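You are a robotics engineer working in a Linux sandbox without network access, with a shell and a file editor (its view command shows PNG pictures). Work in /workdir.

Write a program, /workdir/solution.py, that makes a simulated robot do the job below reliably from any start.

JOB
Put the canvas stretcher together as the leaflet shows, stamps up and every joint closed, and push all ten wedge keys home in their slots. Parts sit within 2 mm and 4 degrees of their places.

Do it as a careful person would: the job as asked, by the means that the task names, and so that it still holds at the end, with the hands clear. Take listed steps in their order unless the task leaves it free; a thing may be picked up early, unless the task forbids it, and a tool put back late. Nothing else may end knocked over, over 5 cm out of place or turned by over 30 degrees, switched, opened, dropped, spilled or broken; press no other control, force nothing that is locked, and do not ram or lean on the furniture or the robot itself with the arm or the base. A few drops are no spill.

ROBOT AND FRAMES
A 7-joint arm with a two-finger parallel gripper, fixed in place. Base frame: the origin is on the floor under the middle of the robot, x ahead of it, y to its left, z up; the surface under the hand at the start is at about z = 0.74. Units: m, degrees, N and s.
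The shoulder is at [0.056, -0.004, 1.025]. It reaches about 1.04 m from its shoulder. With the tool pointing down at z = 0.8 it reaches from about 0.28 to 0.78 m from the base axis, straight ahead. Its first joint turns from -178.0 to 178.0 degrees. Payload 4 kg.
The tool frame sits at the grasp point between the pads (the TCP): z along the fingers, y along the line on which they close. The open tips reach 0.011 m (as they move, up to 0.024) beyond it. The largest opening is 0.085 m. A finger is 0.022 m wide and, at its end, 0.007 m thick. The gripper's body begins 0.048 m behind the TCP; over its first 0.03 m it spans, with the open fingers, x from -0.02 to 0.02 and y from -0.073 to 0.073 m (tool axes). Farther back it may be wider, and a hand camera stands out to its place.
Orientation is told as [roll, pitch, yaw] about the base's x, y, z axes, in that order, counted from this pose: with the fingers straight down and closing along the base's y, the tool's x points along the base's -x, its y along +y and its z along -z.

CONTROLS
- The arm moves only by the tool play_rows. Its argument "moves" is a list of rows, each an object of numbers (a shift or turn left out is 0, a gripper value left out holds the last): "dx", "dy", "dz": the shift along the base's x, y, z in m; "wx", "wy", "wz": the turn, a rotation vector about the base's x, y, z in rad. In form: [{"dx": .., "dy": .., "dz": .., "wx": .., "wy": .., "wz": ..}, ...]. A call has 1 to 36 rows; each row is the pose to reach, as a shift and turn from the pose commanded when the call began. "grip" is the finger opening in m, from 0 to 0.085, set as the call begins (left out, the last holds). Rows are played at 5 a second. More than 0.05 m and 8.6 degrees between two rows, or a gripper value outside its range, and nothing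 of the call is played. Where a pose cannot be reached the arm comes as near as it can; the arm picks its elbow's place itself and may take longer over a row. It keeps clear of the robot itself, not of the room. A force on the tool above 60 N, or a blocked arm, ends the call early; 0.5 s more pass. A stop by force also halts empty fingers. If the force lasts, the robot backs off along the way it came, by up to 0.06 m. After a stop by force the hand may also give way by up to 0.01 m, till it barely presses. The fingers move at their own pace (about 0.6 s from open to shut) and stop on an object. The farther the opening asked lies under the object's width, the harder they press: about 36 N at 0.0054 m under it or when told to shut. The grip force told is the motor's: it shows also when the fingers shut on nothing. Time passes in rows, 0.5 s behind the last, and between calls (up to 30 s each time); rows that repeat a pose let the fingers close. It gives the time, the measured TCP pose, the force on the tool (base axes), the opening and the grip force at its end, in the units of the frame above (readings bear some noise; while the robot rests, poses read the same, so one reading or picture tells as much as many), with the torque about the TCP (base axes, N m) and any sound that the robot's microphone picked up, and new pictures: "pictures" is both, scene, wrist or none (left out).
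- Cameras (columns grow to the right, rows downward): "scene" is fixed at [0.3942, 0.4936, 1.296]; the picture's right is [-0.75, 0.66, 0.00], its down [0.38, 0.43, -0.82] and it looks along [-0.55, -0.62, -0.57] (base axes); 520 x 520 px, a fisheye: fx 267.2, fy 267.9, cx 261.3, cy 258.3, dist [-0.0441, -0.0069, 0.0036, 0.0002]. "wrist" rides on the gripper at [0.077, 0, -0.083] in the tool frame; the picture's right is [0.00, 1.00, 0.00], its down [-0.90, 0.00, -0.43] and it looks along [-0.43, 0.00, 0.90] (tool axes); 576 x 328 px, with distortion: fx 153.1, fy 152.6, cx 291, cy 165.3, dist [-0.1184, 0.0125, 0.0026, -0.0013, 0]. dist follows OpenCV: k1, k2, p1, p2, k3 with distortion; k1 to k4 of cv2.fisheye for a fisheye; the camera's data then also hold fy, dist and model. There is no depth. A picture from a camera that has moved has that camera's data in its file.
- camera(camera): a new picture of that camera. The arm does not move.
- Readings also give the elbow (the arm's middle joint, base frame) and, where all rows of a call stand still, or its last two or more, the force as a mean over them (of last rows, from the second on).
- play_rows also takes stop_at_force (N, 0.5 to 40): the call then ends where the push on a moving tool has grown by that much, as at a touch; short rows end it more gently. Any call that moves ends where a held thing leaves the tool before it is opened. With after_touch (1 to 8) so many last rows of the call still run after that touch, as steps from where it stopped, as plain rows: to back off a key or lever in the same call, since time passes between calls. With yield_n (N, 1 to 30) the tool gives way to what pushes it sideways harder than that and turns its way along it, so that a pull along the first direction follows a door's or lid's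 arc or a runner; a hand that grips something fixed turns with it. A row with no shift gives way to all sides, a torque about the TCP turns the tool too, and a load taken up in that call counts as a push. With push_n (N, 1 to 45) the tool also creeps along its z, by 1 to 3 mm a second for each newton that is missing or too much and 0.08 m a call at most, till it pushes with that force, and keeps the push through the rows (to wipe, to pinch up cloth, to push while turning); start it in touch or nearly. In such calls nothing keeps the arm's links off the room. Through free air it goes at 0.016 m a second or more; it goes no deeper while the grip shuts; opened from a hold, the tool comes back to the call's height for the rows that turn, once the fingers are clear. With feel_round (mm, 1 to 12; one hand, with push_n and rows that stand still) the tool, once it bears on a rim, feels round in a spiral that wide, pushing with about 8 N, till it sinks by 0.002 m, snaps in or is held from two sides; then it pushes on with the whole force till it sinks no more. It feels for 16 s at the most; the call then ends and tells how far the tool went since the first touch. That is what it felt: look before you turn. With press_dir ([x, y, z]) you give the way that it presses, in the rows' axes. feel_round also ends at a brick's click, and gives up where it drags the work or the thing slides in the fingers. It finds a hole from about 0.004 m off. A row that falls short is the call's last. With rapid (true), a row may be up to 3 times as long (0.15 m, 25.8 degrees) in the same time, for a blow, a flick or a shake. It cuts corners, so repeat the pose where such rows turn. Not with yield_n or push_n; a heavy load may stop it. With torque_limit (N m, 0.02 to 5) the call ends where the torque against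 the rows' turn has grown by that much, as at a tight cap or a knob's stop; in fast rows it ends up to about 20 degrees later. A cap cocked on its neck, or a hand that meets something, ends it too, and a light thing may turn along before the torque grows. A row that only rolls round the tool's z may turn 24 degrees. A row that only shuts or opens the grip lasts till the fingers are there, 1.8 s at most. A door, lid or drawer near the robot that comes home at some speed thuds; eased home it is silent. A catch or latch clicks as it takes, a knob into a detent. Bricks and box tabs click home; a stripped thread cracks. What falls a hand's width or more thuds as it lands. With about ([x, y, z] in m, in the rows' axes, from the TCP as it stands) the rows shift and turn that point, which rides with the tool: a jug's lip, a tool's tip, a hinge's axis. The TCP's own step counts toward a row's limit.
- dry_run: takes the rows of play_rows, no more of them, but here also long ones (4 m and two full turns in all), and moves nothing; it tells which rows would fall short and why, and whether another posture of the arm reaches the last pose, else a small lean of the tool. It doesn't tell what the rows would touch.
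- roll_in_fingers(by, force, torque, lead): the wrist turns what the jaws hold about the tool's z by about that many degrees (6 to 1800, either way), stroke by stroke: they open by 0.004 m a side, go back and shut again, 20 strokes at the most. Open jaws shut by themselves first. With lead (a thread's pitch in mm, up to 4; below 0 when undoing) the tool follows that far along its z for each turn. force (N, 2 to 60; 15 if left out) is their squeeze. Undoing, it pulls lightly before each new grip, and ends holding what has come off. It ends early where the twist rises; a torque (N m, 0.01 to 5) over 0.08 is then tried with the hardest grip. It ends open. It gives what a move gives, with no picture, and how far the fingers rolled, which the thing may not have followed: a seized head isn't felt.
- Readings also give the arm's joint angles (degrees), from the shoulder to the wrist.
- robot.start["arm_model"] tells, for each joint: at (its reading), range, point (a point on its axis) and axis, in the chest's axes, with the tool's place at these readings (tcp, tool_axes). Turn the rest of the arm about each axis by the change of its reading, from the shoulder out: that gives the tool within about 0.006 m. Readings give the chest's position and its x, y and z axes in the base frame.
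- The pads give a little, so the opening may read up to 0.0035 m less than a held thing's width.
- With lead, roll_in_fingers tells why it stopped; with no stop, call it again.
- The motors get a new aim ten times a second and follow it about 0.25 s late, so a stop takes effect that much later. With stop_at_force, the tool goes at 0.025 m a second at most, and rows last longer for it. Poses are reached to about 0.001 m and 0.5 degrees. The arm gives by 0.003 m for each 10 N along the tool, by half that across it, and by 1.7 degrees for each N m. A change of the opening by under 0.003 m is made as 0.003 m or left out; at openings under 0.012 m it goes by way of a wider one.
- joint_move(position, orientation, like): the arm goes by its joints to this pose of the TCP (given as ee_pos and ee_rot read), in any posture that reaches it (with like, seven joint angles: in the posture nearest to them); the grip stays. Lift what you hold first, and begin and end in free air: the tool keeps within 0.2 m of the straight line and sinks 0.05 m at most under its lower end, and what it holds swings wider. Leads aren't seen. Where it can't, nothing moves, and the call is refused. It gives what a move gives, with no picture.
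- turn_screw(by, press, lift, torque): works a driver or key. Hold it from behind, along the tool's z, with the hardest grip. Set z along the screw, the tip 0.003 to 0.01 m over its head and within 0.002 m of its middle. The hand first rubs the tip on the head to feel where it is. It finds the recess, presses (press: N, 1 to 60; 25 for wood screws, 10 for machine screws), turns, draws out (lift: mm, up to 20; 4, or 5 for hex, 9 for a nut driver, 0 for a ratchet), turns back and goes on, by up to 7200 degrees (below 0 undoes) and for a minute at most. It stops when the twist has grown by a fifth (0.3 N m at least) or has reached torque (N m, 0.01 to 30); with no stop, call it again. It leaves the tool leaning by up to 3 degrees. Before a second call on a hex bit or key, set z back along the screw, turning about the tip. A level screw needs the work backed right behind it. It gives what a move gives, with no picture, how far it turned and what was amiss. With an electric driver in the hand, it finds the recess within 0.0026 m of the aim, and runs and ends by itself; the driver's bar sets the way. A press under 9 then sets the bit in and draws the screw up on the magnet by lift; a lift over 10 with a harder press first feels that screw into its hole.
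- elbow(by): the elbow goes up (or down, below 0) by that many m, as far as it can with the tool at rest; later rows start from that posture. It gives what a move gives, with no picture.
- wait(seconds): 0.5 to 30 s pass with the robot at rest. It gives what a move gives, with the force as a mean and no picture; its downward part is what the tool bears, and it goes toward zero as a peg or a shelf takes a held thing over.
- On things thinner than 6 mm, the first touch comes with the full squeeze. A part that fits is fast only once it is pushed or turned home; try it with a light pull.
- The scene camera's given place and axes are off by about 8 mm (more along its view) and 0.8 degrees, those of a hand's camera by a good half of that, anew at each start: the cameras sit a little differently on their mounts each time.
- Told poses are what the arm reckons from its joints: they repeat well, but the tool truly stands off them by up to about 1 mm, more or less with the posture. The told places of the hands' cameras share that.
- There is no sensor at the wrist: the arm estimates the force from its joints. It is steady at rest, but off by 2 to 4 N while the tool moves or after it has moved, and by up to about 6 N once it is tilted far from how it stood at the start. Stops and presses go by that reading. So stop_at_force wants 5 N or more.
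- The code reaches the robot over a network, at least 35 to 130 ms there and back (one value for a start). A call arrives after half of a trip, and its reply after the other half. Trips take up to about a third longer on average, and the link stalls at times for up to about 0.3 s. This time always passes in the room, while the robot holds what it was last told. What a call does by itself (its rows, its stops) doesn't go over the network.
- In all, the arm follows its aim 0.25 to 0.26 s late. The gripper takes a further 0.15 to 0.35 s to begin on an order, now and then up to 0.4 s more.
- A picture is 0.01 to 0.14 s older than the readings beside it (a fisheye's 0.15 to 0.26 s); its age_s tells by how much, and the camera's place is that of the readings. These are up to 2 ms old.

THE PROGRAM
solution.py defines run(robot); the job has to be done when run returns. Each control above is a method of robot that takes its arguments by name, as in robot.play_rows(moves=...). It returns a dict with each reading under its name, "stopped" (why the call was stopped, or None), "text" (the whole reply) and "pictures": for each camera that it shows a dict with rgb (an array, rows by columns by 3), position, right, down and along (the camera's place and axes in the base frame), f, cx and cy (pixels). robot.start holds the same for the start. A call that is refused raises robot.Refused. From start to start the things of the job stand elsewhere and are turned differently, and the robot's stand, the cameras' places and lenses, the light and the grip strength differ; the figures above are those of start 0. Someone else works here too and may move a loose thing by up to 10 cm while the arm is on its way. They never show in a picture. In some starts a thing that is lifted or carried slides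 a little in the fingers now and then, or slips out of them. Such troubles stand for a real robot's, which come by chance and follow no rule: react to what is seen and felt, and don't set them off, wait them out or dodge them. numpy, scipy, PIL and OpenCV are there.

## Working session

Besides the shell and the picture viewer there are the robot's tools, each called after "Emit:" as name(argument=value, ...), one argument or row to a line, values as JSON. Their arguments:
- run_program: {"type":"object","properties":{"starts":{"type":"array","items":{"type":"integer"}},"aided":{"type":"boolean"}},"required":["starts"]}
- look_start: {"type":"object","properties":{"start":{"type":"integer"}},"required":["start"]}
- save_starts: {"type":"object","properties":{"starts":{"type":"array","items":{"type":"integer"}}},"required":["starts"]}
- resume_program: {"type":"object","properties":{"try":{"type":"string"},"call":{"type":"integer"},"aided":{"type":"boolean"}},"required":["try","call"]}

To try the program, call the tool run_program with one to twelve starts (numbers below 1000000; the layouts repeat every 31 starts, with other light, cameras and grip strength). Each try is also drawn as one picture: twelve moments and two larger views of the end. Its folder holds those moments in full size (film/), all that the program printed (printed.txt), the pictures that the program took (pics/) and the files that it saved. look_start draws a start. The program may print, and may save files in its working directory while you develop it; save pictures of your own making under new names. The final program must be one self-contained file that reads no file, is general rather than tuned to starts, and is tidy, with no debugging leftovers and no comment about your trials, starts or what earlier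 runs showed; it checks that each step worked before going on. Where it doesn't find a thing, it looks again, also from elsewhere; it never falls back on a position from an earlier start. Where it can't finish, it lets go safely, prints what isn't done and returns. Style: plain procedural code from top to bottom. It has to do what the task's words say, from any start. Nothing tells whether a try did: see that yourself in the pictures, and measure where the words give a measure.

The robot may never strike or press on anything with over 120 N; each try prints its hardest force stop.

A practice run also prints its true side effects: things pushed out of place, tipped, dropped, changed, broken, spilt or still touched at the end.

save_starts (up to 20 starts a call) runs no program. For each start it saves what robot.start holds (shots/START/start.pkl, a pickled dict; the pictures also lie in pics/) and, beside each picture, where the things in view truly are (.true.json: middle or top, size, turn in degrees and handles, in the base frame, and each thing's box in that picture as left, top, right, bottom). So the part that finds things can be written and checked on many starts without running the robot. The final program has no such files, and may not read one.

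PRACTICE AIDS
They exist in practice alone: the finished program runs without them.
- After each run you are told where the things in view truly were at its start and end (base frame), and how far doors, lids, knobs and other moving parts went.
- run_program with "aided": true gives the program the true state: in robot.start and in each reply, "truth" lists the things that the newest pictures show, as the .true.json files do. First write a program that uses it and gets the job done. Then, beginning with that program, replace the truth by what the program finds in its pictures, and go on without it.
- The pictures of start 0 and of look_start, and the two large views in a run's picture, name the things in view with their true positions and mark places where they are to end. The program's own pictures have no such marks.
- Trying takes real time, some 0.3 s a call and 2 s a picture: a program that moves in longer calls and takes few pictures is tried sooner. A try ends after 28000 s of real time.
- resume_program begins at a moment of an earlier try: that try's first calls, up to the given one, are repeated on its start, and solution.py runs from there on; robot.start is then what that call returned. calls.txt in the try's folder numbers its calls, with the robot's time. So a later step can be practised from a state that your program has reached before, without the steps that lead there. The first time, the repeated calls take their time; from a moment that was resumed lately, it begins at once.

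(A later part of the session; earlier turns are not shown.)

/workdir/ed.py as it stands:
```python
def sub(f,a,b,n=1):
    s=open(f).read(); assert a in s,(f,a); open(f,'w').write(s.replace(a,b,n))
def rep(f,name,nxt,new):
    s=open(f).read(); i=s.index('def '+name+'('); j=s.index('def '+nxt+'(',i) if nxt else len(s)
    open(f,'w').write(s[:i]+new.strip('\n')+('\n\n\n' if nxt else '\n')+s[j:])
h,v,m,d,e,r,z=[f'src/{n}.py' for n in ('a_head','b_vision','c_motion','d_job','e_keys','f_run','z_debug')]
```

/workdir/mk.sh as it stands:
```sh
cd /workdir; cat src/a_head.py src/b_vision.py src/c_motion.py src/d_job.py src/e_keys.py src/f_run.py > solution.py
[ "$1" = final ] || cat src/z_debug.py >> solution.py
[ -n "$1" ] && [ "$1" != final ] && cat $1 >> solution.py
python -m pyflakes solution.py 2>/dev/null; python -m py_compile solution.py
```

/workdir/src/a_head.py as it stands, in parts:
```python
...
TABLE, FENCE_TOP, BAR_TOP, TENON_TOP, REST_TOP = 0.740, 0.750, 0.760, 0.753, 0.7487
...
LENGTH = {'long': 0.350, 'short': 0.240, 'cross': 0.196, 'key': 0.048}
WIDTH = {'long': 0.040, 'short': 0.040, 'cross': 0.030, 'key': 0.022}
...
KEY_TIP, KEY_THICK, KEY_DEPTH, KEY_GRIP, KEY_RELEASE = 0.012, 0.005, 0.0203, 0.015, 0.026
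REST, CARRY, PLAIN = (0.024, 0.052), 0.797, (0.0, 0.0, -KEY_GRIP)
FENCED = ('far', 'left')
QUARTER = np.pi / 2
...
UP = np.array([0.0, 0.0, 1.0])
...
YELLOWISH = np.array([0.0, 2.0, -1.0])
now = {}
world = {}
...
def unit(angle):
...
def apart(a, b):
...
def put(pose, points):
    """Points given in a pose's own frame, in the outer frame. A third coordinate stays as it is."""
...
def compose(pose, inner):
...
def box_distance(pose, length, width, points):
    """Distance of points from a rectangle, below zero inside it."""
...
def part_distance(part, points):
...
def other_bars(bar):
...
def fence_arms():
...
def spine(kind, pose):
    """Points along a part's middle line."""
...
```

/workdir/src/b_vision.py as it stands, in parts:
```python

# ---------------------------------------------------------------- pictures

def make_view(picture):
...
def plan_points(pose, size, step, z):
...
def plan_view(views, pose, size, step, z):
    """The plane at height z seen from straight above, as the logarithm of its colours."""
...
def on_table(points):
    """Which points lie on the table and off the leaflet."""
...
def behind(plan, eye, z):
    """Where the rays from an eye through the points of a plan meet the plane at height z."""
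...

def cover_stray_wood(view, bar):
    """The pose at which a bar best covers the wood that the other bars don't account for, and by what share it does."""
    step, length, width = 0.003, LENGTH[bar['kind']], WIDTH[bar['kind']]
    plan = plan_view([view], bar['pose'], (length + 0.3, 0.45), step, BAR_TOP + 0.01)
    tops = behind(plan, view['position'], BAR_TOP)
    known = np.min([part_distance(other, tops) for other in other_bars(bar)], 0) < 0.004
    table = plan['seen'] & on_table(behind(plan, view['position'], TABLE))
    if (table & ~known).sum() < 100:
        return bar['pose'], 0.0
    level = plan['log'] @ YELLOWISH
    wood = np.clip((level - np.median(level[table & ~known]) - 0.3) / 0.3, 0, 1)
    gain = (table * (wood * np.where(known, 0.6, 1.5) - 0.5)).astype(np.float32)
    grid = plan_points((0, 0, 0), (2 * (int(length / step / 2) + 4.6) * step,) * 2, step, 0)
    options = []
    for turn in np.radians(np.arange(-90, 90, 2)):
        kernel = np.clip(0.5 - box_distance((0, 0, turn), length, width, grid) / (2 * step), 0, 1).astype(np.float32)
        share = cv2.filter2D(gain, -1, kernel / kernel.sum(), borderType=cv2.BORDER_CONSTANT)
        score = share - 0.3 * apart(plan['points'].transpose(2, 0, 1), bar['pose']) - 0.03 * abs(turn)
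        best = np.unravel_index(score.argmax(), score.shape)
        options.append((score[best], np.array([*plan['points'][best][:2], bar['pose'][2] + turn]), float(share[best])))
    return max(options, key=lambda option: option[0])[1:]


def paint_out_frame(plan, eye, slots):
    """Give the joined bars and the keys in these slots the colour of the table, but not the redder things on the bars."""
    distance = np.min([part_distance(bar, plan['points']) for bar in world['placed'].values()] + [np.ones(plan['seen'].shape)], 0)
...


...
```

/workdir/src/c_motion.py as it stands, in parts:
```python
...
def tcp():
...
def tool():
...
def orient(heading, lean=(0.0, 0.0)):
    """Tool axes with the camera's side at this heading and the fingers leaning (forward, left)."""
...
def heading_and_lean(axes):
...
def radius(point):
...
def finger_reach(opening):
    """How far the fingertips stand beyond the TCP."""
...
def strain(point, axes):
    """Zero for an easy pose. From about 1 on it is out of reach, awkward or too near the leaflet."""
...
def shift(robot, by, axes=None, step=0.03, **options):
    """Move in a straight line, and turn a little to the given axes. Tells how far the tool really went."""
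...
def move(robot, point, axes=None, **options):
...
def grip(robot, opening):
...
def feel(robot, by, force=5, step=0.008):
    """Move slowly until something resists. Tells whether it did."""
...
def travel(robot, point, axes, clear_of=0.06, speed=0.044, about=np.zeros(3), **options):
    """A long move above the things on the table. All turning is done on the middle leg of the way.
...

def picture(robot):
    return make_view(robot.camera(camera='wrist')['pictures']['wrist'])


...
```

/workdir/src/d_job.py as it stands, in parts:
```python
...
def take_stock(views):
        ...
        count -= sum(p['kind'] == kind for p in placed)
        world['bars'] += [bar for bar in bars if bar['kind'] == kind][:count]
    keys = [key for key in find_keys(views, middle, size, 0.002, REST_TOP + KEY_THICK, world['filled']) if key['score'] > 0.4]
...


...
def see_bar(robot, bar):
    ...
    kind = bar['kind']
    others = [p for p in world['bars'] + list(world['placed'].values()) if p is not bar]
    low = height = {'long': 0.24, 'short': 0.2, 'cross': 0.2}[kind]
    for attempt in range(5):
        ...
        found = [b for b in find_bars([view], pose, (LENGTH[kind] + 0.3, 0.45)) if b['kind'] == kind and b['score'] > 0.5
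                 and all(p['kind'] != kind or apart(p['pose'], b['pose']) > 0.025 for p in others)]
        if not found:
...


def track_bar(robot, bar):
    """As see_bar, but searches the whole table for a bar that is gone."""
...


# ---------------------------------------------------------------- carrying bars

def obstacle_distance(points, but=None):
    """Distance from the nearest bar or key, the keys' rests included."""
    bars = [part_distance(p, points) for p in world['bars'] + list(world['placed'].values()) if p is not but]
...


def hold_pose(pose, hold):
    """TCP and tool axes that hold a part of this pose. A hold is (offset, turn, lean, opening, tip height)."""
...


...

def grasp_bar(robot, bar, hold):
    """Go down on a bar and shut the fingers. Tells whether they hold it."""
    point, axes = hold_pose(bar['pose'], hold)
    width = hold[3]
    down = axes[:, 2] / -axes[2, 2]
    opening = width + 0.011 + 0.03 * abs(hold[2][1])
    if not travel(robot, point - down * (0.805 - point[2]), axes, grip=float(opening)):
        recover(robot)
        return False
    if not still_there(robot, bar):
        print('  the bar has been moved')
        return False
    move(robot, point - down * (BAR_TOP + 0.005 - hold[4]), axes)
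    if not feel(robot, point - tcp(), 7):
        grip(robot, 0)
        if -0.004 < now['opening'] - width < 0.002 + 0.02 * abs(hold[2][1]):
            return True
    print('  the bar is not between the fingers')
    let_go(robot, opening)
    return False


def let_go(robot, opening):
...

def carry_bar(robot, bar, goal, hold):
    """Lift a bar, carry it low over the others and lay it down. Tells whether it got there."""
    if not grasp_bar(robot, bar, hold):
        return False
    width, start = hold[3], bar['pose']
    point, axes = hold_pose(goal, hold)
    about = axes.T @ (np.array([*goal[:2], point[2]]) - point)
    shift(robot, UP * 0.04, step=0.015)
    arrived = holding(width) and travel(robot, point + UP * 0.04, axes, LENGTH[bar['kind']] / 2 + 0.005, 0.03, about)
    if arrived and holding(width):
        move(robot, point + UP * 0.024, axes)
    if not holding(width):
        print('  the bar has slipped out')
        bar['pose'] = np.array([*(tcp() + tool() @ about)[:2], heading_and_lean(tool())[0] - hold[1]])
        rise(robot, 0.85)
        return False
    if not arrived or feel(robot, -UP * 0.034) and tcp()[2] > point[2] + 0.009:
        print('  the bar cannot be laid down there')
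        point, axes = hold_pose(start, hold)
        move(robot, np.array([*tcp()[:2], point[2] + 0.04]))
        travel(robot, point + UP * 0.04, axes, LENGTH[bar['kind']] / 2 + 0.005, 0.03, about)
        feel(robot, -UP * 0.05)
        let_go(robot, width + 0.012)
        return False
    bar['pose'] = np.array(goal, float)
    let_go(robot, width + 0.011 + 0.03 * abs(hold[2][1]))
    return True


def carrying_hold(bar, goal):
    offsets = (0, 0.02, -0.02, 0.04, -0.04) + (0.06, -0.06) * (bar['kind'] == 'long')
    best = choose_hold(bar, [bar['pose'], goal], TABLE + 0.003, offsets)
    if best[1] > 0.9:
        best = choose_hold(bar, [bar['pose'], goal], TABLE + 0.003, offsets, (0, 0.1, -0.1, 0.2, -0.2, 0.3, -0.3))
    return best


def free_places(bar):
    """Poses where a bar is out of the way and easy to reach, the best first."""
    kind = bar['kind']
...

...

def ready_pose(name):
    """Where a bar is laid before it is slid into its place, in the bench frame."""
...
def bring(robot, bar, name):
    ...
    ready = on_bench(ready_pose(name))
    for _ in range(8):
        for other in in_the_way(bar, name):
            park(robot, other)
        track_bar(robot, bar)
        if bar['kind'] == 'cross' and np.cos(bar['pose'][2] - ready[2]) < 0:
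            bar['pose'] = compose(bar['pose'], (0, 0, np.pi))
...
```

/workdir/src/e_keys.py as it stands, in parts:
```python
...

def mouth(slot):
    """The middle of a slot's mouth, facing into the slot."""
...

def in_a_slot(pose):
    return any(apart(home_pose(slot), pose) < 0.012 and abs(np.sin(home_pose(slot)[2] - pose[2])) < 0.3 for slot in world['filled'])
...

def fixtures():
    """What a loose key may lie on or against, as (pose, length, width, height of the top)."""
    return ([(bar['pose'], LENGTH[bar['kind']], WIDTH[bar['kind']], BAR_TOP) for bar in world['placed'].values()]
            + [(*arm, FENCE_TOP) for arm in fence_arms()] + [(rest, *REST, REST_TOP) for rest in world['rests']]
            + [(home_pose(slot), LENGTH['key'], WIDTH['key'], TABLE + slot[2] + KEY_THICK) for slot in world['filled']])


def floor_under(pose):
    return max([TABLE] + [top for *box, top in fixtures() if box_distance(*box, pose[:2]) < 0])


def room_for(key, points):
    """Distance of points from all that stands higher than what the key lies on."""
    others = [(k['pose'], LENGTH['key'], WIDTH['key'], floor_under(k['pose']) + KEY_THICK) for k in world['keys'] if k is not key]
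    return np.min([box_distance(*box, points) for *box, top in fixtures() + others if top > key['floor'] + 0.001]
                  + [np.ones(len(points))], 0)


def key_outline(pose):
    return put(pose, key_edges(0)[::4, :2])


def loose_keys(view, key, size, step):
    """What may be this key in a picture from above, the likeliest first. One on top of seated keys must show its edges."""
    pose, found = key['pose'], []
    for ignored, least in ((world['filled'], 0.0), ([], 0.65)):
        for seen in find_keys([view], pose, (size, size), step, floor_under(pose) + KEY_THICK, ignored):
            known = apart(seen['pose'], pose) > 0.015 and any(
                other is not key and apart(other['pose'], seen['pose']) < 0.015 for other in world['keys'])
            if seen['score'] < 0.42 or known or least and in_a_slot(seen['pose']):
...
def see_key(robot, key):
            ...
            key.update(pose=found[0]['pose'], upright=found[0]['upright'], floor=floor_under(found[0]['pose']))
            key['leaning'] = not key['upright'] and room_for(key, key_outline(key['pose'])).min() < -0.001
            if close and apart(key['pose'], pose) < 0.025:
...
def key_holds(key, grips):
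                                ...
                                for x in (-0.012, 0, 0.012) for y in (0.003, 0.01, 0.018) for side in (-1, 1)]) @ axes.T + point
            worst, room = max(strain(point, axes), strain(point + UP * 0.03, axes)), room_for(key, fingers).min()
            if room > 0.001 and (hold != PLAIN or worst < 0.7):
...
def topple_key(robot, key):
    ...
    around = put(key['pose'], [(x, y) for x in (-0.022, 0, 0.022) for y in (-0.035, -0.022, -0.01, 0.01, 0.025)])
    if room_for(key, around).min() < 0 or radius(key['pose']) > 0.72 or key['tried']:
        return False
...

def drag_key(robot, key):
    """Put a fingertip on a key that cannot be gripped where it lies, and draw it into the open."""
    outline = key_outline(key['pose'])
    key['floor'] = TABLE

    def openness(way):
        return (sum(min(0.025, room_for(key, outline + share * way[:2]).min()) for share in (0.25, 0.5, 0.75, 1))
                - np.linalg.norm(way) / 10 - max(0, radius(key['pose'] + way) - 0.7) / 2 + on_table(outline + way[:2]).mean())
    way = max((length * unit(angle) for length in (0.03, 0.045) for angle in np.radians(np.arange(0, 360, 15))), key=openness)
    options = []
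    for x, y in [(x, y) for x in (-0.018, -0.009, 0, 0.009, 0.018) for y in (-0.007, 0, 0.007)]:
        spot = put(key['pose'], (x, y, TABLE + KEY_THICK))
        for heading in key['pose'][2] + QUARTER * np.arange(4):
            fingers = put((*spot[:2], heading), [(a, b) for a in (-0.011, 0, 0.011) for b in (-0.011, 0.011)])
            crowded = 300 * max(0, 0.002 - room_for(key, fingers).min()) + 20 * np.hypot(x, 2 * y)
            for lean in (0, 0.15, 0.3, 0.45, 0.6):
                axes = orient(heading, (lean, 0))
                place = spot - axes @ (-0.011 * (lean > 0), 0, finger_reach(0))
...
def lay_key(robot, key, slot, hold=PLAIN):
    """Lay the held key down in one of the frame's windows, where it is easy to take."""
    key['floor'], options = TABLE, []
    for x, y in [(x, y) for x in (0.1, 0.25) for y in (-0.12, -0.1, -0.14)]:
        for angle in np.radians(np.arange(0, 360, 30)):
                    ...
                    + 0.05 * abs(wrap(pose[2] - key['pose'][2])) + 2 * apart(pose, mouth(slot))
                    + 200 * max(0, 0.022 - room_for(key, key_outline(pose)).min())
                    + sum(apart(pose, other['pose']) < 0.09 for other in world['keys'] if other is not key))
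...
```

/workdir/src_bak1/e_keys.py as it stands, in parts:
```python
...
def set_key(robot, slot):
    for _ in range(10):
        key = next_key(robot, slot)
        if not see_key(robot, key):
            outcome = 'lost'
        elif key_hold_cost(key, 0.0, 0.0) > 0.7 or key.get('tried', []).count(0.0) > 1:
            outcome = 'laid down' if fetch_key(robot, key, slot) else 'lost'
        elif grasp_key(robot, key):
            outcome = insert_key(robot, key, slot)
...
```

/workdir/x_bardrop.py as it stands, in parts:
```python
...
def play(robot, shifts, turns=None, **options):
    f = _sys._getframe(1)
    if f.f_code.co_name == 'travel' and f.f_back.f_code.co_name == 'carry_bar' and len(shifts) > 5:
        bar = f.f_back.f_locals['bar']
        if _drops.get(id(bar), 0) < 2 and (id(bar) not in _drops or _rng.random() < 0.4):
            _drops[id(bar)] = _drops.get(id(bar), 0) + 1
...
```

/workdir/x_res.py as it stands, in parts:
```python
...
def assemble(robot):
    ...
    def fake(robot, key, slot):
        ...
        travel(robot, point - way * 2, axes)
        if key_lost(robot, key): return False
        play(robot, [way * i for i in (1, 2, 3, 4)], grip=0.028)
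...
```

```bash
cd /workdir && cat > p2.py <<'E'
from ed import *
rep(v,'cover_stray_wood','paint_out_frame','''
def cover_stray_wood(view, bar):
    """The pose at which a bar best covers the wood that no other part accounts for.

    Also returns its score there and at its noted pose: 1 on such wood, 0.1 on other parts, -0.5 on the bare table."""
    step, length, width = 0.003, LENGTH[bar['kind']], WIDTH[bar['kind']]
    plan = plan_view([view], bar['pose'], (length + 0.3, 0.45), step, BAR_TOP + 0.01)
    known = obstacle_distance(behind(plan, view['position'], BAR_TOP), bar) < 0.004
    table = plan['seen'] & on_table(behind(plan, view['position'], TABLE))
    if (table & ~known).sum() < 100:
        return bar['pose'], 0.0, 0.0
    level = plan['log'] @ YELLOWISH
    wood = np.clip((level - np.median(level[table & ~known]) - 0.3) / 0.3, 0, 1)
    gain = (table * (wood * np.where(known, 0.6, 1.5) - 0.5)).astype(np.float32)
    grid = plan_points((0, 0, 0), (2 * (int(length / step / 2) + 4.6) * step,) * 2, step, 0)
    distance = np.linalg.norm(plan['points'][..., :2] - bar['pose'][:2], axis=-1)
    options = []
    for turn in np.radians(np.arange(-90, 90, 2)):
        kernel = np.clip(0.5 - box_distance((0, 0, turn), length, width, grid) / (2 * step), 0, 1).astype(np.float32)
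        score = cv2.filter2D(gain, -1, kernel / kernel.sum(), borderType=cv2.BORDER_CONSTANT)
        likely = score - 0.3 * distance - 0.03 * abs(turn)
        best = np.unravel_index(likely.argmax(), likely.shape)
        options.append((likely[best], np.array([*plan['points'][best][:2], bar['pose'][2] + turn]), float(score[best])))
    return *max(options, key=lambda option: option[0])[1:], float(gain[part_distance(bar, plan['points']) < 0].mean())
''')
# move what-lies-where helpers into the geometry section
s=open(e).read()
i=s.index('def mouth('); j=s.index('def in_a_slot(')
slots=s[i:j]; s=s[:i]+s[j:]
i=s.index('def fixtures('); j=s.index('def key_outline(')
s=s[:i]+s[j:]
s=s.replace("room_for(key, key_outline(key['pose']))","room_for(key, key_outline(key['pose']), key['floor'])")
s=s.replace("room_for(key, fingers)","room_for(key, fingers, key['floor'])").replace("room_for(key, around)","room_for(key, around, key['floor'])")
s=s.replace("room_for(key, key_outline(pose))","room_for(key, key_outline(pose), TABLE)").replace("    key['floor'], options = TABLE, []\n","    options = []\n")
open(e,'w').write(s)
s=open(d).read(); i=s.index('def obstacle_distance('); j=s.index('def hold_pose('); s=s[:i]+s[j:]; open(d,'w').write(s)
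sub(h,'''# ---------------------------------------------------------------- pictures
''',slots+'''def fixtures():
    """What stays where it is, as (pose, length, width, height of the top)."""
    return ([(bar['pose'], LENGTH[bar['kind']], WIDTH[bar['kind']], BAR_TOP) for bar in world['placed'].values()]
            + [(*arm, FENCE_TOP) for arm in fence_arms()] + [(rest, *REST, REST_TOP) for rest in world['rests']]
            + [(home_pose(slot), LENGTH['key'], WIDTH['key'], TABLE + slot[2] + KEY_THICK) for slot in world['filled']])


def floor_under(pose):
    return max([TABLE] + [top for *box, top in fixtures() if box_distance(*box, pose[:2]) < 0])


def room_for(part, points, floor):
    """Distance of points from all but this part that stands higher than a floor."""
    loose = [(p['pose'], LENGTH[p['kind']], WIDTH[p['kind']], floor_under(p['pose']) + KEY_THICK if p['kind'] == 'key' else BAR_TOP)
             for p in world['bars'] + world['keys'] if p is not part]
    return np.min([box_distance(*box, points) for *box, top in fixtures() + loose if top > floor + 0.001]
                  + [np.ones(len(points))], 0)


def obstacle_distance(points, bar):
    """Distance of points from the other bars and from the keys and their rests."""
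    bars = [part_distance(other, points) for other in other_bars(bar)]
    keys = [box_distance(key['pose'], 0.048, 0.046, points) for key in world['keys']]
    rests = [box_distance(pose, *REST, points) for pose in world['rests']]
    return np.min(bars + keys + rests + [np.ones(np.shape(points)[:-1])], 0)


# ---------------------------------------------------------------- pictures
''')
sub(h,'''def mouth(''','''def patch(pose, length, width):
    """Points all over a rectangle."""
    return put(pose, [(x, y) for x in np.linspace(-length, length, 2 + int(length / 0.008)) / 2
                      for y in np.linspace(-width, width, 2 + int(width / 0.008)) / 2])


def mouth(''')
# shared fingertip helpers
sub(m,'''def picture(''','''def fingertip_poses(spot, heading):
    """Ways to put the shut fingertips on a spot, as (cost, TCP, tool axes)."""
    options = []
    for lean in (0, 0.15, 0.3, 0.45, 0.6):
        axes = orient(heading, (lean, 0))
        place = spot - axes @ (-0.011 * (lean > 0), 0, finger_reach(0))
        options.append((2 * lean + 2 * strain(place, axes) + wound(place, heading), place, axes))
    return options


def draw_clear(robot, part, outline, lengths):
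    """With the fingertips on a part, draw it to where it has the most room."""
    def openness(way):
        rooms = [np.minimum(0.025, room_for(part, outline + share * way[:2], TABLE)) for share in (0.25, 0.5, 0.75, 1)]
        return (sum(room.min() + room.mean() for room in rooms) / 2 - np.linalg.norm(way) / 10
                - max(0, radius(part['pose'] + way) - 0.7) / 2 + on_table(outline + way[:2]).mean())
    way = max((length * unit(angle) for length in lengths for angle in np.radians(np.arange(0, 360, 15))), key=openness)
    print(f'  drawing the {"key" if part["kind"] == "key" else "bar"} into the open')
    shift(robot, way, step=0.005, push_n=7, press_dir=[0, 0, -1])
    shift(robot, UP * 0.06)
    part['pose'] = part['pose'] + way


def picture(''')
rep(e,'drag_key','key_lost','''
def drag_key(robot, key):
    """Put a fingertip on a key that cannot be gripped where it lies, and draw it into the open."""
    options = []
    for x, y in [(x, y) for x in (-0.018, -0.009, 0, 0.009, 0.018) for y in (-0.007, 0, 0.007)]:
        spot = put(key['pose'], (x, y, TABLE + KEY_THICK))
        for heading in key['pose'][2] + QUARTER * np.arange(4):
            room = room_for(key, patch((*spot[:2], heading), 0.022, 0.022), TABLE).min()
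            crowded = 300 * max(0, 0.002 - room) + 20 * np.hypot(x, 2 * y)
            options += [(crowded + cost, place, axes) for cost, place, axes in fingertip_poses(spot, heading)]
    _, place, axes = min(options, key=lambda option: option[0])
    if not travel(robot, place + UP * 0.04, axes, grip=0.0):
        return recover(robot)
    feel(robot, -UP * 0.052, 5)
    draw_clear(robot, key, key_outline(key['pose']), (0.03, 0.045))
    key['tried'] = []
''')
# bars
sub(d,'''    others = [p for p in world['bars'] + list(world['placed'].values()) if p is not bar]
''','')
sub(d,'''all(p['kind'] != kind or apart(p['pose'], b['pose']) > 0.025 for p in others)]''',
 '''all((part_distance(other, spine(kind, b['pose'])) < 0).mean() < 0.5 for other in other_bars(bar))]''')
sub(d,'''        world['bars'] += [bar for bar in bars if bar['kind'] == kind][:count]''','''        world['bars'] += [dict(bar, mishaps=0) for bar in bars if bar['kind'] == kind][:count]''')
rep(d,'track_bar','hold_pose','''
def spot_bar(robot, bar):
    """Find a bar roughly that may lie on or against other things, and note the bars it has pushed aside."""
    for height in (0.36, 0.28):
        pose = bar['pose']
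        view = look_at(robot, pose, height, [pose[2] + QUARTER, pose[2] - QUARTER])
        seen, score, _ = cover_stray_wood(view, bar)
        print('  spot', np.round(seen, 3), round(score, 2))
        if score < 0.03:
            return False
        bar['pose'] = seen
        for other in world['bars']:
            if other is not bar and apart(other['pose'], pose) < 0.25:
                seen, score, before = cover_stray_wood(view, other)
                if before < 0.1 and score > before + 0.4:
                    print('  spot other', np.round(seen, 3), round(score, 2), round(before, 2))
                    other['pose'] = seen
    return True


def search_bar(robot, bar):
    """Search the whole table for a bar that is gone, and note where the others are as well."""
    old = world['bars']
    take_stock(survey(robot))
    found, world['bars'] = world['bars'], old
    for known in sorted(old, key=lambda b: b is bar):
        same = [b for b in found if b['kind'] == known['kind'] and (known is bar or apart(b['pose'], known['pose']) < 0.12)]
        if same:
            seen = min(same, key=lambda b: apart(b['pose'], known['pose']))
            found = [b for b in found if b is not seen]
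            known['pose'] = compose(seen['pose'], (0, 0, np.pi * (np.cos(seen['pose'][2] - known['pose'][2]) < 0)))


# ---------------------------------------------------------------- carrying bars
''')
s=open(d).read().replace("carrying bars\n\n\ndef","carrying bars\n\ndef"); open(d,'w').write(s)
rep(d,'grasp_bar','let_go','''
def grasp_bar(robot, bar, hold):
    """Go down on a bar and shut the fingers. Tells whether they hold it."""
    point, axes = hold_pose(bar['pose'], hold)
    width = hold[3]
    down = axes[:, 2] / -axes[2, 2]
    opening = width + 0.011 + 0.03 * abs(hold[2][1])
    if not travel(robot, point - down * (0.805 - point[2]), axes, grip=float(opening)):
        recover(robot)
    elif not still_there(robot, bar):
        print('  the bar has been moved')
    else:
        move(robot, point - down * (BAR_TOP + 0.005 - hold[4]), axes)
        if not feel(robot, point - tcp(), 7):
            grip(robot, 0)
            if -0.004 < now['opening'] - width < 0.002 + 0.02 * abs(hold[2][1]):
                return True
        print('  the bar is not between the fingers')
        let_go(robot, opening)
    bar['mishaps'] += 1
    return False
''')
rep(d,'carry_bar','free_places','''
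def carry_bar(robot, bar, goal, hold):
    """Lift the held bar, carry it low over the others and lay it down. Tells whether it got there."""
    width, start, opening = hold[3], bar['pose'], now['opening'] + 0.011 + 0.03 * abs(hold[2][1])
    point, axes = hold_pose(goal, hold)
    about = axes.T @ (np.array([*goal[:2], point[2]]) - point)
    shift(robot, UP * 0.04, step=0.015)
    arrived = holding(width) and travel(robot, point + UP * 0.04, axes, LENGTH[bar['kind']] / 2 + 0.005, 0.03, about)
    if arrived and holding(width):
        move(robot, point + UP * 0.024, axes)
    if arrived and holding(width):
        arrived = not feel(robot, UP * (TABLE - 0.031 - hold[4])) or tcp()[2] < point[2] + 0.009
    if not holding(width):
        print('  the bar has slipped out')
        bar['pose'] = np.array([*(tcp() + tool() @ about)[:2], heading_and_lean(tool())[0] - hold[1]])
    elif not arrived:
        print('  the bar cannot be laid down there')
        point, axes = hold_pose(start, hold)
        move(robot, np.array([*tcp()[:2], point[2] + 0.04]))
        travel(robot, point + UP * 0.04, axes, LENGTH[bar['kind']] / 2 + 0.005, 0.03, about)
        feel(robot, -UP * 0.05)
        let_go(robot, opening)
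        search_bar(robot, bar)
    else:
        bar.update(pose=np.array(goal, float), mishaps=0)
        let_go(robot, opening)
        return True
    bar['mishaps'] += 1
    rise(robot, 0.85)
    return False


def carrying_hold(bar, goal, height=TABLE + 0.003, offsets=CARRYING_OFFSETS):
    offsets = [offset for offset in offsets if abs(offset) < LENGTH[bar['kind']] / 4.5]
    best = choose_hold(bar, [bar['pose'], goal], height, offsets)
    if best[1] > 0.9:
        best = choose_hold(bar, [bar['pose'], goal], height, offsets, (0, 0.1, -0.1, 0.2, -0.2, 0.3, -0.3))
    return best
''')
sub(h,"FENCED = ","CARRYING_OFFSETS = (0, 0.02, -0.02, 0.04, -0.04, 0.06, -0.06)\nFENCED = ")
rep(d,'park','ready_pose','''
def way_aside(bar, **grip_options):
    """A free place for a bar and the hold to carry it there with."""
    options = []
    for goal in free_places(bar)[:16]:
        options.append((*carrying_hold(bar, goal, **grip_options), goal))
        if options[-1][1] < 0.9:
            break
    if not options:
        raise RuntimeError(f'there is no room to lay a {bar["kind"]} bar aside')
    _, _, hold, goal = min(options, key=lambda option: option[1])
    return goal, hold


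def lies_free(bar):
    """Whether a bar lies on nothing else and leaves room for the fingers."""
    length, width = LENGTH[bar['kind']], WIDTH[bar['kind']]
    fingers = [patch(compose(bar['pose'], (offset, 0, 0)), 0.022, width + 0.024) for offset in CARRYING_OFFSETS[:5]]
    return (room_for(bar, patch(bar['pose'], length - 0.006, width - 0.006), TABLE).min() > 0
            and max(obstacle_distance(points, bar).min() for points in fingers) > 0.003)


def feel_top(robot, bar):
    """Put the shut fingertips on the middle of a bar. Tells how high that is."""
    spot = np.array([*bar['pose'][:2], BAR_TOP])
    _, place, axes = min((option for turn in range(4) for option in fingertip_poses(spot, bar['pose'][2] + turn * QUARTER)),
                         key=lambda option: option[0])
    rise(robot, 0.85)
    if not travel(robot, place + UP * 0.06, axes, grip=0.0):
        recover(robot)
        return TABLE
    feel(robot, -UP * 0.07, 5)
    return BAR_TOP + tcp()[2] - place[2]


def grope_bar(robot, bar, hold, top):
    """Go down by feel, with the fingers wide, on a bar whose place is known only roughly. Tells whether they hold it."""
    point, axes = hold_pose(bar['pose'], hold)
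    down = axes[:, 2] / -axes[2, 2]
    width, opening = hold[3], hold[3] + 0.024
    rise(robot, top + 0.05)
    travel(robot, point - down * (top + 0.025 - hold[4]), axes, grip=opening)
    if feel(robot, point - tcp(), 6):
        shift(robot, UP * 0.006)
    grip(robot, 0)
    print('  grope', round(now['opening'], 4))
    if -0.004 < now['opening'] - width < 0.008:
        return True
    let_go(robot, opening)
    return False


def free_bar(robot, bar):
    """Lift a bar off what it has fallen on or, if the fingers can't get at it, draw it away. Tells whether it was there."""
    length, width = LENGTH[bar['kind']], WIDTH[bar['kind']]
    top = feel_top(robot, bar)
    if top < BAR_TOP - 0.005:
        rise(robot, 0.85)
        return False
    strip = patch(bar['pose'], 0.03, width + 0.044)
    floor = min(level for level in (TABLE, FENCE_TOP, REST_TOP + KEY_THICK, BAR_TOP) if room_for(bar, strip, level).min() > 0)
    tips = max(floor + 0.0025, top - 0.03)
    print(f'  top {top:.4f} tips {tips:.4f}')
    if top > tips + 0.005:
        goal, hold = way_aside(bar, height=tips, offsets=(0,))
        if grope_bar(robot, bar, hold, top):
            print('  lifting the bar off what it lies on')
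            carry_bar(robot, bar, goal, hold)
            return True
        feel_top(robot, bar)
    draw_clear(robot, bar, patch(bar['pose'], length, width), (0.035, 0.06))
    bar['mishaps'] = 1
    return True


def track_bar(robot, bar):
    """Find a loose bar wherever it has got to, and see to it that it lies flat and free."""
    for attempt in range(9):
        spotted = (attempt or bar['mishaps']) and spot_bar(robot, bar)
        rough = bar['pose']
        if not spotted or lies_free(bar) and bar['mishaps'] < 3:
            if see_bar(robot, bar):
                return
            bar['pose'] = rough
        if (attempt or bar['mishaps']) and not (spotted and free_bar(robot, bar)):
            search_bar(robot, bar)
    raise RuntimeError(f'a {bar["kind"]} bar was not found lying flat')


def park(robot, bar):
    """Lay a bar aside, within easy reach."""
    for _ in range(6):
        track_bar(robot, bar)
        goal, hold = way_aside(bar)
        print(f'laying a {bar["kind"]} bar aside')
        if grasp_bar(robot, bar, hold) and carry_bar(robot, bar, goal, hold):
            return
    raise RuntimeError(f'a {bar["kind"]} bar could not be laid aside')
''')
sub(d,'''        else:
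            carry_bar(robot, bar, goal, hold)
    raise''','''        elif grasp_bar(robot, bar, hold):
            carry_bar(robot, bar, goal, hold)
    raise''')
sub(d,'''    for _ in range(8):
        for other in in_the_way(bar, name):
            park(robot, other)
        track_bar(robot, bar)
''','''    for _ in range(10):
        if bar['mishaps']:
            track_bar(robot, bar)
        for other in in_the_way(bar, name):
            park(robot, other)
        track_bar(robot, bar)
''')
E
python p2.py && bash mk.sh x_bardrop.py && grep -n "room_for(" src/*.py | cut -c1-170
```

```text
Traceback (most recent call last):
  File "/workdir/p2.py", line 38, in <module>
    sub(h,'''# ---------------------------------------------------------------- pictures
    ~~~^^^^^^^^^^^^^^^^^^^^^^^^^^^^^^^^^^^^^^^^^^^^^^^^^^^^^^^^^^^^^^^^^^^^^^^^^^^^^^^^^
  File "/workdir/ed.py", line 2, in sub
    s=open(f).read(); assert a in s,(f,a); open(f,'w').write(s.replace(a,b,n))
                             ^^^^^^
AssertionError: ('src/a_head.py', '# ---------------------------------------------------------------- pictures\n')
```

```bash
cd /workdir && rm -r src && cp -r src_bak3 src && python p1.py && python - <<'E'
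s=open('p2.py').read()
s=s.replace("""sub(h,'''# ---------------------------------------------------------------- pictures
''',slots+'''def fixtures():""","""open(h,'a').write('\\n\\n'+slots+'''def fixtures():""")
s=s.replace("""[:-1])], 0)


# ---------------------------------------------------------------- pictures
''')""","""[:-1])], 0)
''')""")
s=s.replace("""abs(hold[2][1]):
                return True""","""abs(hold[2][1]):
                bar['mishaps'] = 0
                return True""")
s=s.replace("        if bar['mishaps']:\n            track_bar","        if bar['mishaps'] and in_the_way(bar, name):\n            track_bar")
s=s.replace("    if top < BAR_TOP - 0.005:\n","    on_another = any(part_distance(other, bar['pose'][:2]) < 0 for other in other_bars(bar))\n    if top < BAR_TOP + (0.006 if on_another else -0.005):\n")
open('p2.py','w').write(s)
E
python p2.py && tail -32 src/a_head.py | head -5; head -8 src/b_vision.py; tail -c 300 src/a_head.py; grep -n "room_for(" src/*.py | cut -c1-170
```

```text
    return compose(world['placed'][slot[0]]['pose'], (slot[1], -0.02, QUARTER))


def home_pose(slot):
    return compose(mouth(slot), (KEY_DEPTH - LENGTH['key'] / 2, 0, 0))


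# ---------------------------------------------------------------- pictures

def make_view(picture):
    u, _, vt = np.linalg.svd(np.array([picture['right'], picture['down'], picture['along']], float).T)
    return {'axes': u @ vt, 'position': np.array(picture['position'], float), 'dist': picture['dist'],
            'f': np.array([picture['f'], picture['fy']]), 'c': np.array([picture['cx'], picture['cy']]),
= [part_distance(other, points) for other in other_bars(bar)]
    keys = [box_distance(key['pose'], 0.048, 0.046, points) for key in world['keys']]
    rests = [box_distance(pose, *REST, points) for pose in world['rests']]
    return np.min(bars + keys + rests + [np.ones(np.shape(points)[:-1])], 0)
src/a_head.py:141:def room_for(part, points, floor):
src/c_motion.py:182:        rooms = [np.minimum(0.025, room_for(part, outline + share * way[:2], TABLE)) for share in (0.25, 0.5, 0.75, 1)]
src/d_job.py:291:    return (room_for(bar, patch(bar['pose'], length - 0.006, width - 0.006), TABLE).min() > 0
src/d_job.py:334:    floor = min(level for level in (TABLE, FENCE_TOP, REST_TOP + KEY_THICK, BAR_TOP) if room_for(bar, strip, level).min() > 0)
src/e_keys.py:47:            key['leaning'] = not key['upright'] and room_for(key, key_outline(key['pose']), key['floor']).min() < -0.001
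src/e_keys.py:80:            worst, room = max(strain(point, axes), strain(point + UP * 0.03, axes)), room_for(key, fingers, key['floor']).min()
src/e_keys.py:129:    if room_for(key, around, key['floor']).min() < 0 or radius(key['pose']) > 0.72 or key['tried']:
src/e_keys.py:143:            room = room_for(key, patch((*spot[:2], heading), 0.022, 0.022), TABLE).min()
src/e_keys.py:173:                    + 200 * max(0, 0.022 - room_for(key, key_outline(pose), TABLE).min())
```

```bash
cd /workdir && sed -i 's/_drops.get(id(bar), 0) < 2 and (id(bar) not in _drops or _rng.random() < 0.4)/_drops.get(id(bar), 0) < 3 and (id(bar) not in _drops or _rng.random() < 0.5)/' x_bardrop.py && bash mk.sh x_bardrop.py && cat > bl.py <<'E'
import sys,glob,re
K={'long':'l','short':'s','cross':'c'}
for d in sorted(glob.glob(f'runs/{sys.argv[1]}*')):
    print('=====',d); L=open(d+'/log.txt').read().split('\n'); out=[]
    for i,l in enumerate(L):
        if l.startswith('  File') or 'Error' in l: out.append(l.strip())
        if not l.startswith('##'): continue
        l=re.sub(r' +',' ',l[3:])
        if 'BARDROP' in l:
            kind=l.split()[2]; p=[float(x) for x in re.findall(r'-?\d+\.\d*',l)[:2]]
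            j=next((k for k in range(i,len(L)) if ' PIC ' in L[k]),None)
            T=[(eval(m[1]),m[2],m[3]) for m in re.findall(r'(\w)(\[[^\]]*\])(-?\d+)/(\d+)',L[j+1]) if m[0]==K[kind]] if j else []
            t=min(T,key=lambda t:(t[0][0]-p[0])**2+(t[0][1]-p[1])**2-0.3*t[0][2]) if T else None
            out.append('\n '+l.split()[0]+f' DROP {kind} '+(f'z{t[0][2]} tilt{t[2]}' if t else '?')); continue
        if any(w in l for w in ('fence','mount','bench','slipped','tenons','first long','short of its')): continue
        m=re.search(r'spot \[.*\] (\S+)$',l)
        if m: out.append('sp'+m[1]); continue
        m=re.search(r'bar at .* edges (\S+) stamp (\S+)',l)
        if m:
            if float(m[1])<0.6 or abs(float(m[2]))<0.3: out.append(f'e{m[1]}/{m[2]}')
            continue
        m=re.search(r'check \[ *\S+ +(\S+) .*\] (\S+) \d+',l)
        if m and abs(float(m[1]))<2.5 and float(m[2])>0.45: continue
        out.append(l.replace('lifting the bar off what it lies on','LIFT').replace('drawing the bar into the open','DRAG').replace('the bar is not between the fingers','MISS')[:110])
    print(' | '.join(out))
E
```

```text
(no output)
```

Emit:
run_program(
  starts=[7,10,12,14,15,0],
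  aided=true,
)

```text
start 7: the program ran to its end; ended at 677 s after 442 calls; force stops 0; side effects: none; picture: runs/027_start7/film.png
truly, at the start (base frame, m): short stretcher bar middle [0.318, -0.363, 0.75], turned -92.0 degrees; short stretcher bar middle [0.116, -0.595, 0.75], turned -46.0 degrees; crossbar middle [0.439, -0.12, 0.75], turned 26.0 degrees; long stretcher bar middle [0.197, -0.574, 0.75], turned 132.0 degrees; wedge key middle [0.574, -0.16, 0.751], turned 148.0 degrees; wedge key middle [0.012, -0.59, 0.751], turned -70.0 degrees; wedge key middle [0.618, -0.188, 0.751], turned 148.0 degrees; wedge key middle [0.029, -0.639, 0.751], turned -70.0 degrees; wedge key middle [0.662, -0.216, 0.751], turned 148.0 degrees; wedge key middle [0.047, -0.688, 0.751], turned -70.0 degrees; wedge key middle [0.706, -0.243, 0.751], turned 148.0 degrees; wedge key middle [0.065, -0.737, 0.751], turned -70.0 degrees; wedge key middle [0.083, -0.785, 0.751], turned -70.0 degrees; long stretcher bar middle [0.436, -0.49, 0.75], turned 44.0 degrees; key rest middle [0.664, -0.213, 0.744], turned -122.0 degrees
truly, at the end (base frame, m): short stretcher bar middle [0.499, -0.308, 0.75], turned -45.0 degrees; short stretcher bar middle [0.28, -0.527, 0.75], turned 135.0 degrees; crossbar middle [0.39, -0.417, 0.75], turned -45.0 degrees; long stretcher bar middle [0.319, -0.347, 0.75], turned 45.0 degrees; wedge key middle [0.574, -0.16, 0.751], turned 147.0 degrees; wedge key middle [0.012, -0.59, 0.751], turned -70.0 degrees; wedge key middle [0.618, -0.188, 0.751], turned 147.0 degrees; wedge key middle [0.029, -0.639, 0.751], turned -70.0 degrees; wedge key middle [0.683, -0.181, 0.742], turned 141.0 degrees; wedge key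 middle [0.047, -0.688, 0.751], turned -70.0 degrees; wedge key middle [0.669, -0.271, 0.742], turned 103.0 degrees; wedge key middle [0.065, -0.737, 0.751], turned -70.0 degrees; wedge key middle [0.749, -0.272, 0.751], turned 147.0 degrees; wedge key middle [0.083, -0.785, 0.751], turned -70.0 degrees; long stretcher bar middle [0.46, -0.488, 0.75], turned -135.0 degrees; leaflet middle [0.578, -0.674, 0.873], turned -129.0 degrees
## [441] done: the frame is closed and all ten keys are home

start 10: the program ran to its end; ended at 759 s after 477 calls; force stops 0; side effects: none; picture: runs/027_start10/film.png
truly, at the start (base frame, m): short stretcher bar middle [0.55, 0.337, 0.75], turned -1.0 degrees; short stretcher bar middle [0.35, -0.359, 0.75], turned 1.0 degrees; crossbar middle [0.334, 0.486, 0.75], turned 13.0 degrees; long stretcher bar middle [0.42, -0.276, 0.75], turned -175.0 degrees; wedge key middle [0.267, 0.386, 0.751], turned -175.0 degrees; wedge key middle [0.409, -0.537, 0.751], turned 33.0 degrees; wedge key middle [0.319, 0.39, 0.751], turned -175.0 degrees; wedge key middle [0.452, -0.508, 0.751], turned 33.0 degrees; wedge key middle [0.371, 0.395, 0.751], turned -175.0 degrees; wedge key middle [0.496, -0.48, 0.751], turned 33.0 degrees; wedge key middle [0.423, 0.399, 0.751], turned -175.0 degrees; wedge key middle [0.54, -0.452, 0.751], turned 33.0 degrees; wedge key middle [0.474, 0.403, 0.751], turned -175.0 degrees; wedge key middle [0.583, -0.424, 0.751], turned 33.0 degrees; long stretcher bar middle [0.386, -0.048, 0.75], turned -105.0 degrees; key rest middle [0.371, 0.397, 0.744], turned -85.0 degrees
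truly, at the end (base frame, m): short stretcher bar middle [0.421, 0.135, 0.75], turned 0.0 degrees; short stretcher bar middle [0.42, -0.174, 0.75], turned 180.0 degrees; crossbar middle [0.421, -0.02, 0.75], turned 0.0 degrees; long stretcher bar middle [0.321, -0.02, 0.75], turned 90.0 degrees; wedge key middle [0.267, 0.386, 0.751], turned -175.0 degrees; wedge key middle [0.409, -0.537, 0.751], turned 33.0 degrees; wedge key middle [0.319, 0.39, 0.751], turned -175.0 degrees; wedge key middle [0.452, -0.508, 0.751], turned 33.0 degrees; wedge key middle [0.371, 0.398, 0.751], turned -175.0 degrees; wedge key middle [0.496, -0.48, 0.751], turned 33.0 degrees; wedge key middle [0.423, 0.399, 0.751], turned -175.0 degrees; wedge key middle [0.54, -0.452, 0.751], turned 33.0 degrees; wedge key middle [0.474, 0.403, 0.751], turned -175.0 degrees; wedge key middle [0.583, -0.424, 0.751], turned 33.0 degrees; long stretcher bar middle [0.52, -0.02, 0.75], turned -90.0 degrees; leaflet middle [0.69, 0.032, 0.873], turned -90.0 degrees
## [476] done: the frame is closed and all ten keys are home

start 12: the program ran to its end; ended at 821 s after 547 calls; force stops 0; side effects: none; picture: runs/027_start12/film.png
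truly, at the start (base frame, m): short stretcher bar middle [0.343, -0.233, 0.75], turned -122.0 degrees; short stretcher bar middle [0.184, -0.494, 0.75], turned -49.0 degrees; crossbar middle [0.681, -0.142, 0.75], turned -36.0 degrees; long stretcher bar middle [0.261, -0.429, 0.75], turned 134.0 degrees; wedge key middle [0.656, 0.054, 0.751], turned 129.0 degrees; wedge key middle [0.12, -0.57, 0.751], turned -65.0 degrees; wedge key middle [0.689, 0.014, 0.751], turned 129.0 degrees; wedge key middle [0.142, -0.618, 0.751], turned -65.0 degrees; wedge key middle [0.722, -0.027, 0.751], turned 129.0 degrees; wedge key middle [0.164, -0.665, 0.751], turned -65.0 degrees; wedge key middle [0.755, -0.067, 0.751], turned 129.0 degrees; wedge key middle [0.186, -0.712, 0.751], turned -65.0 degrees; wedge key middle [0.788, -0.107, 0.751], turned 129.0 degrees; wedge key middle [0.208, -0.759, 0.751], turned -65.0 degrees; long stretcher bar middle [0.467, -0.314, 0.75], turned 48.0 degrees; key rest middle [0.162, -0.666, 0.744], turned -155.0 degrees
truly, at the end (base frame, m): short stretcher bar middle [0.351, -0.385, 0.75], turned 135.0 degrees; short stretcher bar middle [0.57, -0.166, 0.75], turned -45.0 degrees; crossbar middle [0.46, -0.276, 0.75], turned -45.0 degrees; long stretcher bar middle [0.39, -0.205, 0.75], turned 45.0 degrees; wedge key middle [0.658, 0.056, 0.751], turned 129.0 degrees; wedge key middle [0.12, -0.57, 0.751], turned -65.0 degrees; wedge key middle [0.692, 0.022, 0.751], turned 109.0 degrees; wedge key middle [0.142, -0.618, 0.751], turned -65.0 degrees; wedge key middle [0.723, -0.025, 0.751], turned 129.0 degrees; wedge key middle [0.164, -0.665, 0.751], turned -65.0 degrees; wedge key middle [0.756, -0.065, 0.751], turned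 128.0 degrees; wedge key middle [0.186, -0.712, 0.751], turned -65.0 degrees; wedge key middle [0.788, -0.106, 0.751], turned 128.0 degrees; wedge key middle [0.208, -0.759, 0.751], turned -65.0 degrees; long stretcher bar middle [0.531, -0.346, 0.75], turned -135.0 degrees; leaflet middle [0.73, -0.44, 0.873], turned -128.0 degrees
## [546] done: the frame is closed and all ten keys are home

start 14: the program ran to its end; ended at 1123 s after 980 calls; force stops 0; side effects: none; picture: runs/027_start14/film.png
truly, at the start (base frame, m): short stretcher bar middle [0.576, -0.134, 0.75], turned 140.0 degrees; short stretcher bar middle [0.236, -0.668, 0.75], turned -140.0 degrees; crossbar middle [0.401, -0.206, 0.75], turned -39.0 degrees; long stretcher bar middle [0.226, -0.458, 0.75], turned 43.0 degrees; wedge key middle [0.604, 0.068, 0.751], turned 139.0 degrees; wedge key middle [-0.05, -0.474, 0.751], turned -59.0 degrees; wedge key middle [0.644, 0.034, 0.751], turned 139.0 degrees; wedge key middle [-0.023, -0.519, 0.751], turned -59.0 degrees; wedge key middle [0.683, 0.0, 0.751], turned 139.0 degrees; wedge key middle [0.004, -0.563, 0.751], turned -59.0 degrees; wedge key middle [0.722, -0.034, 0.751], turned 139.0 degrees; wedge key middle [0.032, -0.607, 0.751], turned -59.0 degrees; wedge key middle [0.761, -0.068, 0.751], turned 139.0 degrees; wedge key middle [0.059, -0.652, 0.751], turned -59.0 degrees; long stretcher bar middle [0.424, -0.382, 0.75], turned -135.0 degrees; key rest middle [0.684, 0.002, 0.744], turned -131.0 degrees
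truly, at the end (base frame, m): short stretcher bar middle [0.462, -0.203, 0.75], turned -45.0 degrees; short stretcher bar middle [0.22, -0.407, 0.75], turned 132.0 degrees; crossbar middle [0.352, -0.314, 0.75], turned -45.0 degrees; long stretcher bar middle [0.249, -0.204, 0.75], turned 44.0 degrees; wedge key middle [0.604, 0.068, 0.751], turned 139.0 degrees; wedge key middle [-0.051, -0.475, 0.751], turned -59.0 degrees; wedge key middle [0.644, 0.034, 0.751], turned 139.0 degrees; wedge key middle [-0.024, -0.519, 0.751], turned -59.0 degrees; wedge key middle [0.683, 0.0, 0.751], turned 139.0 degrees; wedge key middle [0.0, -0.562, 0.751], turned -49.0 degrees; wedge key middle [0.722, -0.034, 0.751], turned 139.0 degrees; wedge key middle [0.147, -0.524, 0.742], turned 77.0 degrees; wedge key middle [0.761, -0.068, 0.751], turned 139.0 degrees; wedge key middle [0.057, -0.653, 0.751], turned -59.0 degrees; long stretcher bar middle [0.422, -0.384, 0.75], turned -135.0 degrees; key rest middle [-0.001, -0.566, 0.744], turned -149.0 degrees
## [979] not done: the second long bar would not go onto the tenons; 4 of 5 bars are joined and 0 of 10 keys are in

start 15: the program ran to its end; ended at 826 s after 519 calls; force stops 0; side effects: none; picture: runs/027_start15/film.png
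truly, at the start (base frame, m): short stretcher bar middle [0.414, -0.112, 0.75], turned 101.0 degrees; short stretcher bar middle [0.259, -0.365, 0.75], turned 42.0 degrees; crossbar middle [0.683, 0.16, 0.75], turned -20.0 degrees; long stretcher bar middle [0.23, -0.616, 0.75], turned -137.0 degrees; wedge key middle [0.613, 0.049, 0.751], turned 142.0 degrees; wedge key middle [0.06, -0.407, 0.751], turned -57.0 degrees; wedge key middle [0.654, 0.017, 0.751], turned 142.0 degrees; wedge key middle [0.088, -0.451, 0.751], turned -57.0 degrees; wedge key middle [0.695, -0.015, 0.751], turned 142.0 degrees; wedge key middle [0.116, -0.495, 0.751], turned -57.0 degrees; wedge key middle [0.736, -0.047, 0.751], turned 142.0 degrees; wedge key middle [0.144, -0.539, 0.751], turned -57.0 degrees; wedge key middle [0.172, -0.583, 0.751], turned -57.0 degrees; long stretcher bar middle [0.679, -0.171, 0.75], turned -42.0 degrees; leaflet middle [0.574, -0.48, 0.873], turned -134.0 degrees; key rest middle [0.114, -0.496, 0.744], turned -147.0 degrees
truly, at the end (base frame, m): short stretcher bar middle [0.499, -0.166, 0.75], turned -45.0 degrees; short stretcher bar middle [0.28, -0.385, 0.75], turned 135.0 degrees; crossbar middle [0.39, -0.276, 0.75], turned -45.0 degrees; long stretcher bar middle [0.46, -0.346, 0.75], turned -135.0 degrees; wedge key middle [0.613, 0.049, 0.751], turned 142.0 degrees; wedge key middle [0.059, -0.416, 0.751], turned -57.0 degrees; wedge key middle [0.654, 0.017, 0.751], turned 142.0 degrees; wedge key middle [0.087, -0.452, 0.751], turned -61.0 degrees; wedge key middle [0.695, -0.015, 0.751], turned 142.0 degrees; wedge key middle [0.111, -0.5, 0.751], turned -71.0 degrees; wedge key middle [0.736, -0.047, 0.751], turned 142.0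 degrees; wedge key middle [0.144, -0.54, 0.751], turned -58.0 degrees; wedge key middle [0.777, -0.079, 0.751], turned 142.0 degrees; wedge key middle [0.172, -0.583, 0.751], turned -57.0 degrees; long stretcher bar middle [0.319, -0.205, 0.75], turned 45.0 degrees; leaflet middle [0.574, -0.48, 0.873], turned -134.0 degrees
## [518] done: the frame is closed and all ten keys are home

start 0: the program ran to its end; ended at 887 s after 549 calls; force stops 0; side effects: none; picture: runs/027_start0/film.png
truly, at the start (base frame, m): short stretcher bar middle [0.429, -0.307, 0.75], turned 89.0 degrees; short stretcher bar middle [0.154, -0.519, 0.75], turned -49.0 degrees; crossbar middle [0.826, -0.296, 0.75], turned -82.0 degrees; long stretcher bar middle [0.289, -0.559, 0.75], turned 135.0 degrees; wedge key middle [0.554, 0.003, 0.751], turned 162.0 degrees; wedge key middle [0.011, -0.538, 0.751], turned -35.0 degrees; wedge key middle [0.603, -0.013, 0.751], turned 162.0 degrees; wedge key middle [0.054, -0.567, 0.751], turned -35.0 degrees; wedge key middle [0.653, -0.03, 0.751], turned 162.0 degrees; wedge key middle [0.096, -0.597, 0.751], turned -35.0 degrees; wedge key middle [0.702, -0.046, 0.751], turned 162.0 degrees; wedge key middle [0.139, -0.627, 0.751], turned -35.0 degrees; wedge key middle [0.752, -0.062, 0.751], turned 162.0 degrees; wedge key middle [0.181, -0.657, 0.751], turned -35.0 degrees; long stretcher bar middle [0.53, -0.417, 0.75], turned -135.0 degrees; leaflet middle [0.677, -0.58, 0.873], turned -140.0 degrees
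truly, at the end (base frame, m): short stretcher bar middle [0.57, -0.237, 0.75], turned -45.0 degrees; short stretcher bar middle [0.351, -0.456, 0.75], turned 135.0 degrees; crossbar middle [0.46, -0.347, 0.75], turned -45.0 degrees; long stretcher bar middle [0.39, -0.276, 0.75], turned 45.0 degrees; wedge key middle [0.554, 0.003, 0.751], turned 162.0 degrees; wedge key middle [0.011, -0.538, 0.751], turned -35.0 degrees; wedge key middle [0.603, -0.013, 0.751], turned 162.0 degrees; wedge key middle [0.054, -0.567, 0.751], turned -35.0 degrees; wedge key middle [0.653, -0.03, 0.751], turned 162.0 degrees; wedge key middle [0.096, -0.597, 0.751], turned -35.0 degrees; wedge key middle [0.702, -0.046, 0.751], turned 162.0 degrees; wedge key middle [0.139, -0.627, 0.751], turned -35.0 degrees; wedge key middle [0.752, -0.062, 0.751], turned 162.0 degrees; wedge key middle [0.181, -0.657, 0.751], turned -35.0 degrees; long stretcher bar middle [0.531, -0.417, 0.75], turned -135.0 degrees; leaflet middle [0.677, -0.58, 0.873], turned -140.0 degrees
## [548] done: the frame is closed and all ten keys are home
```

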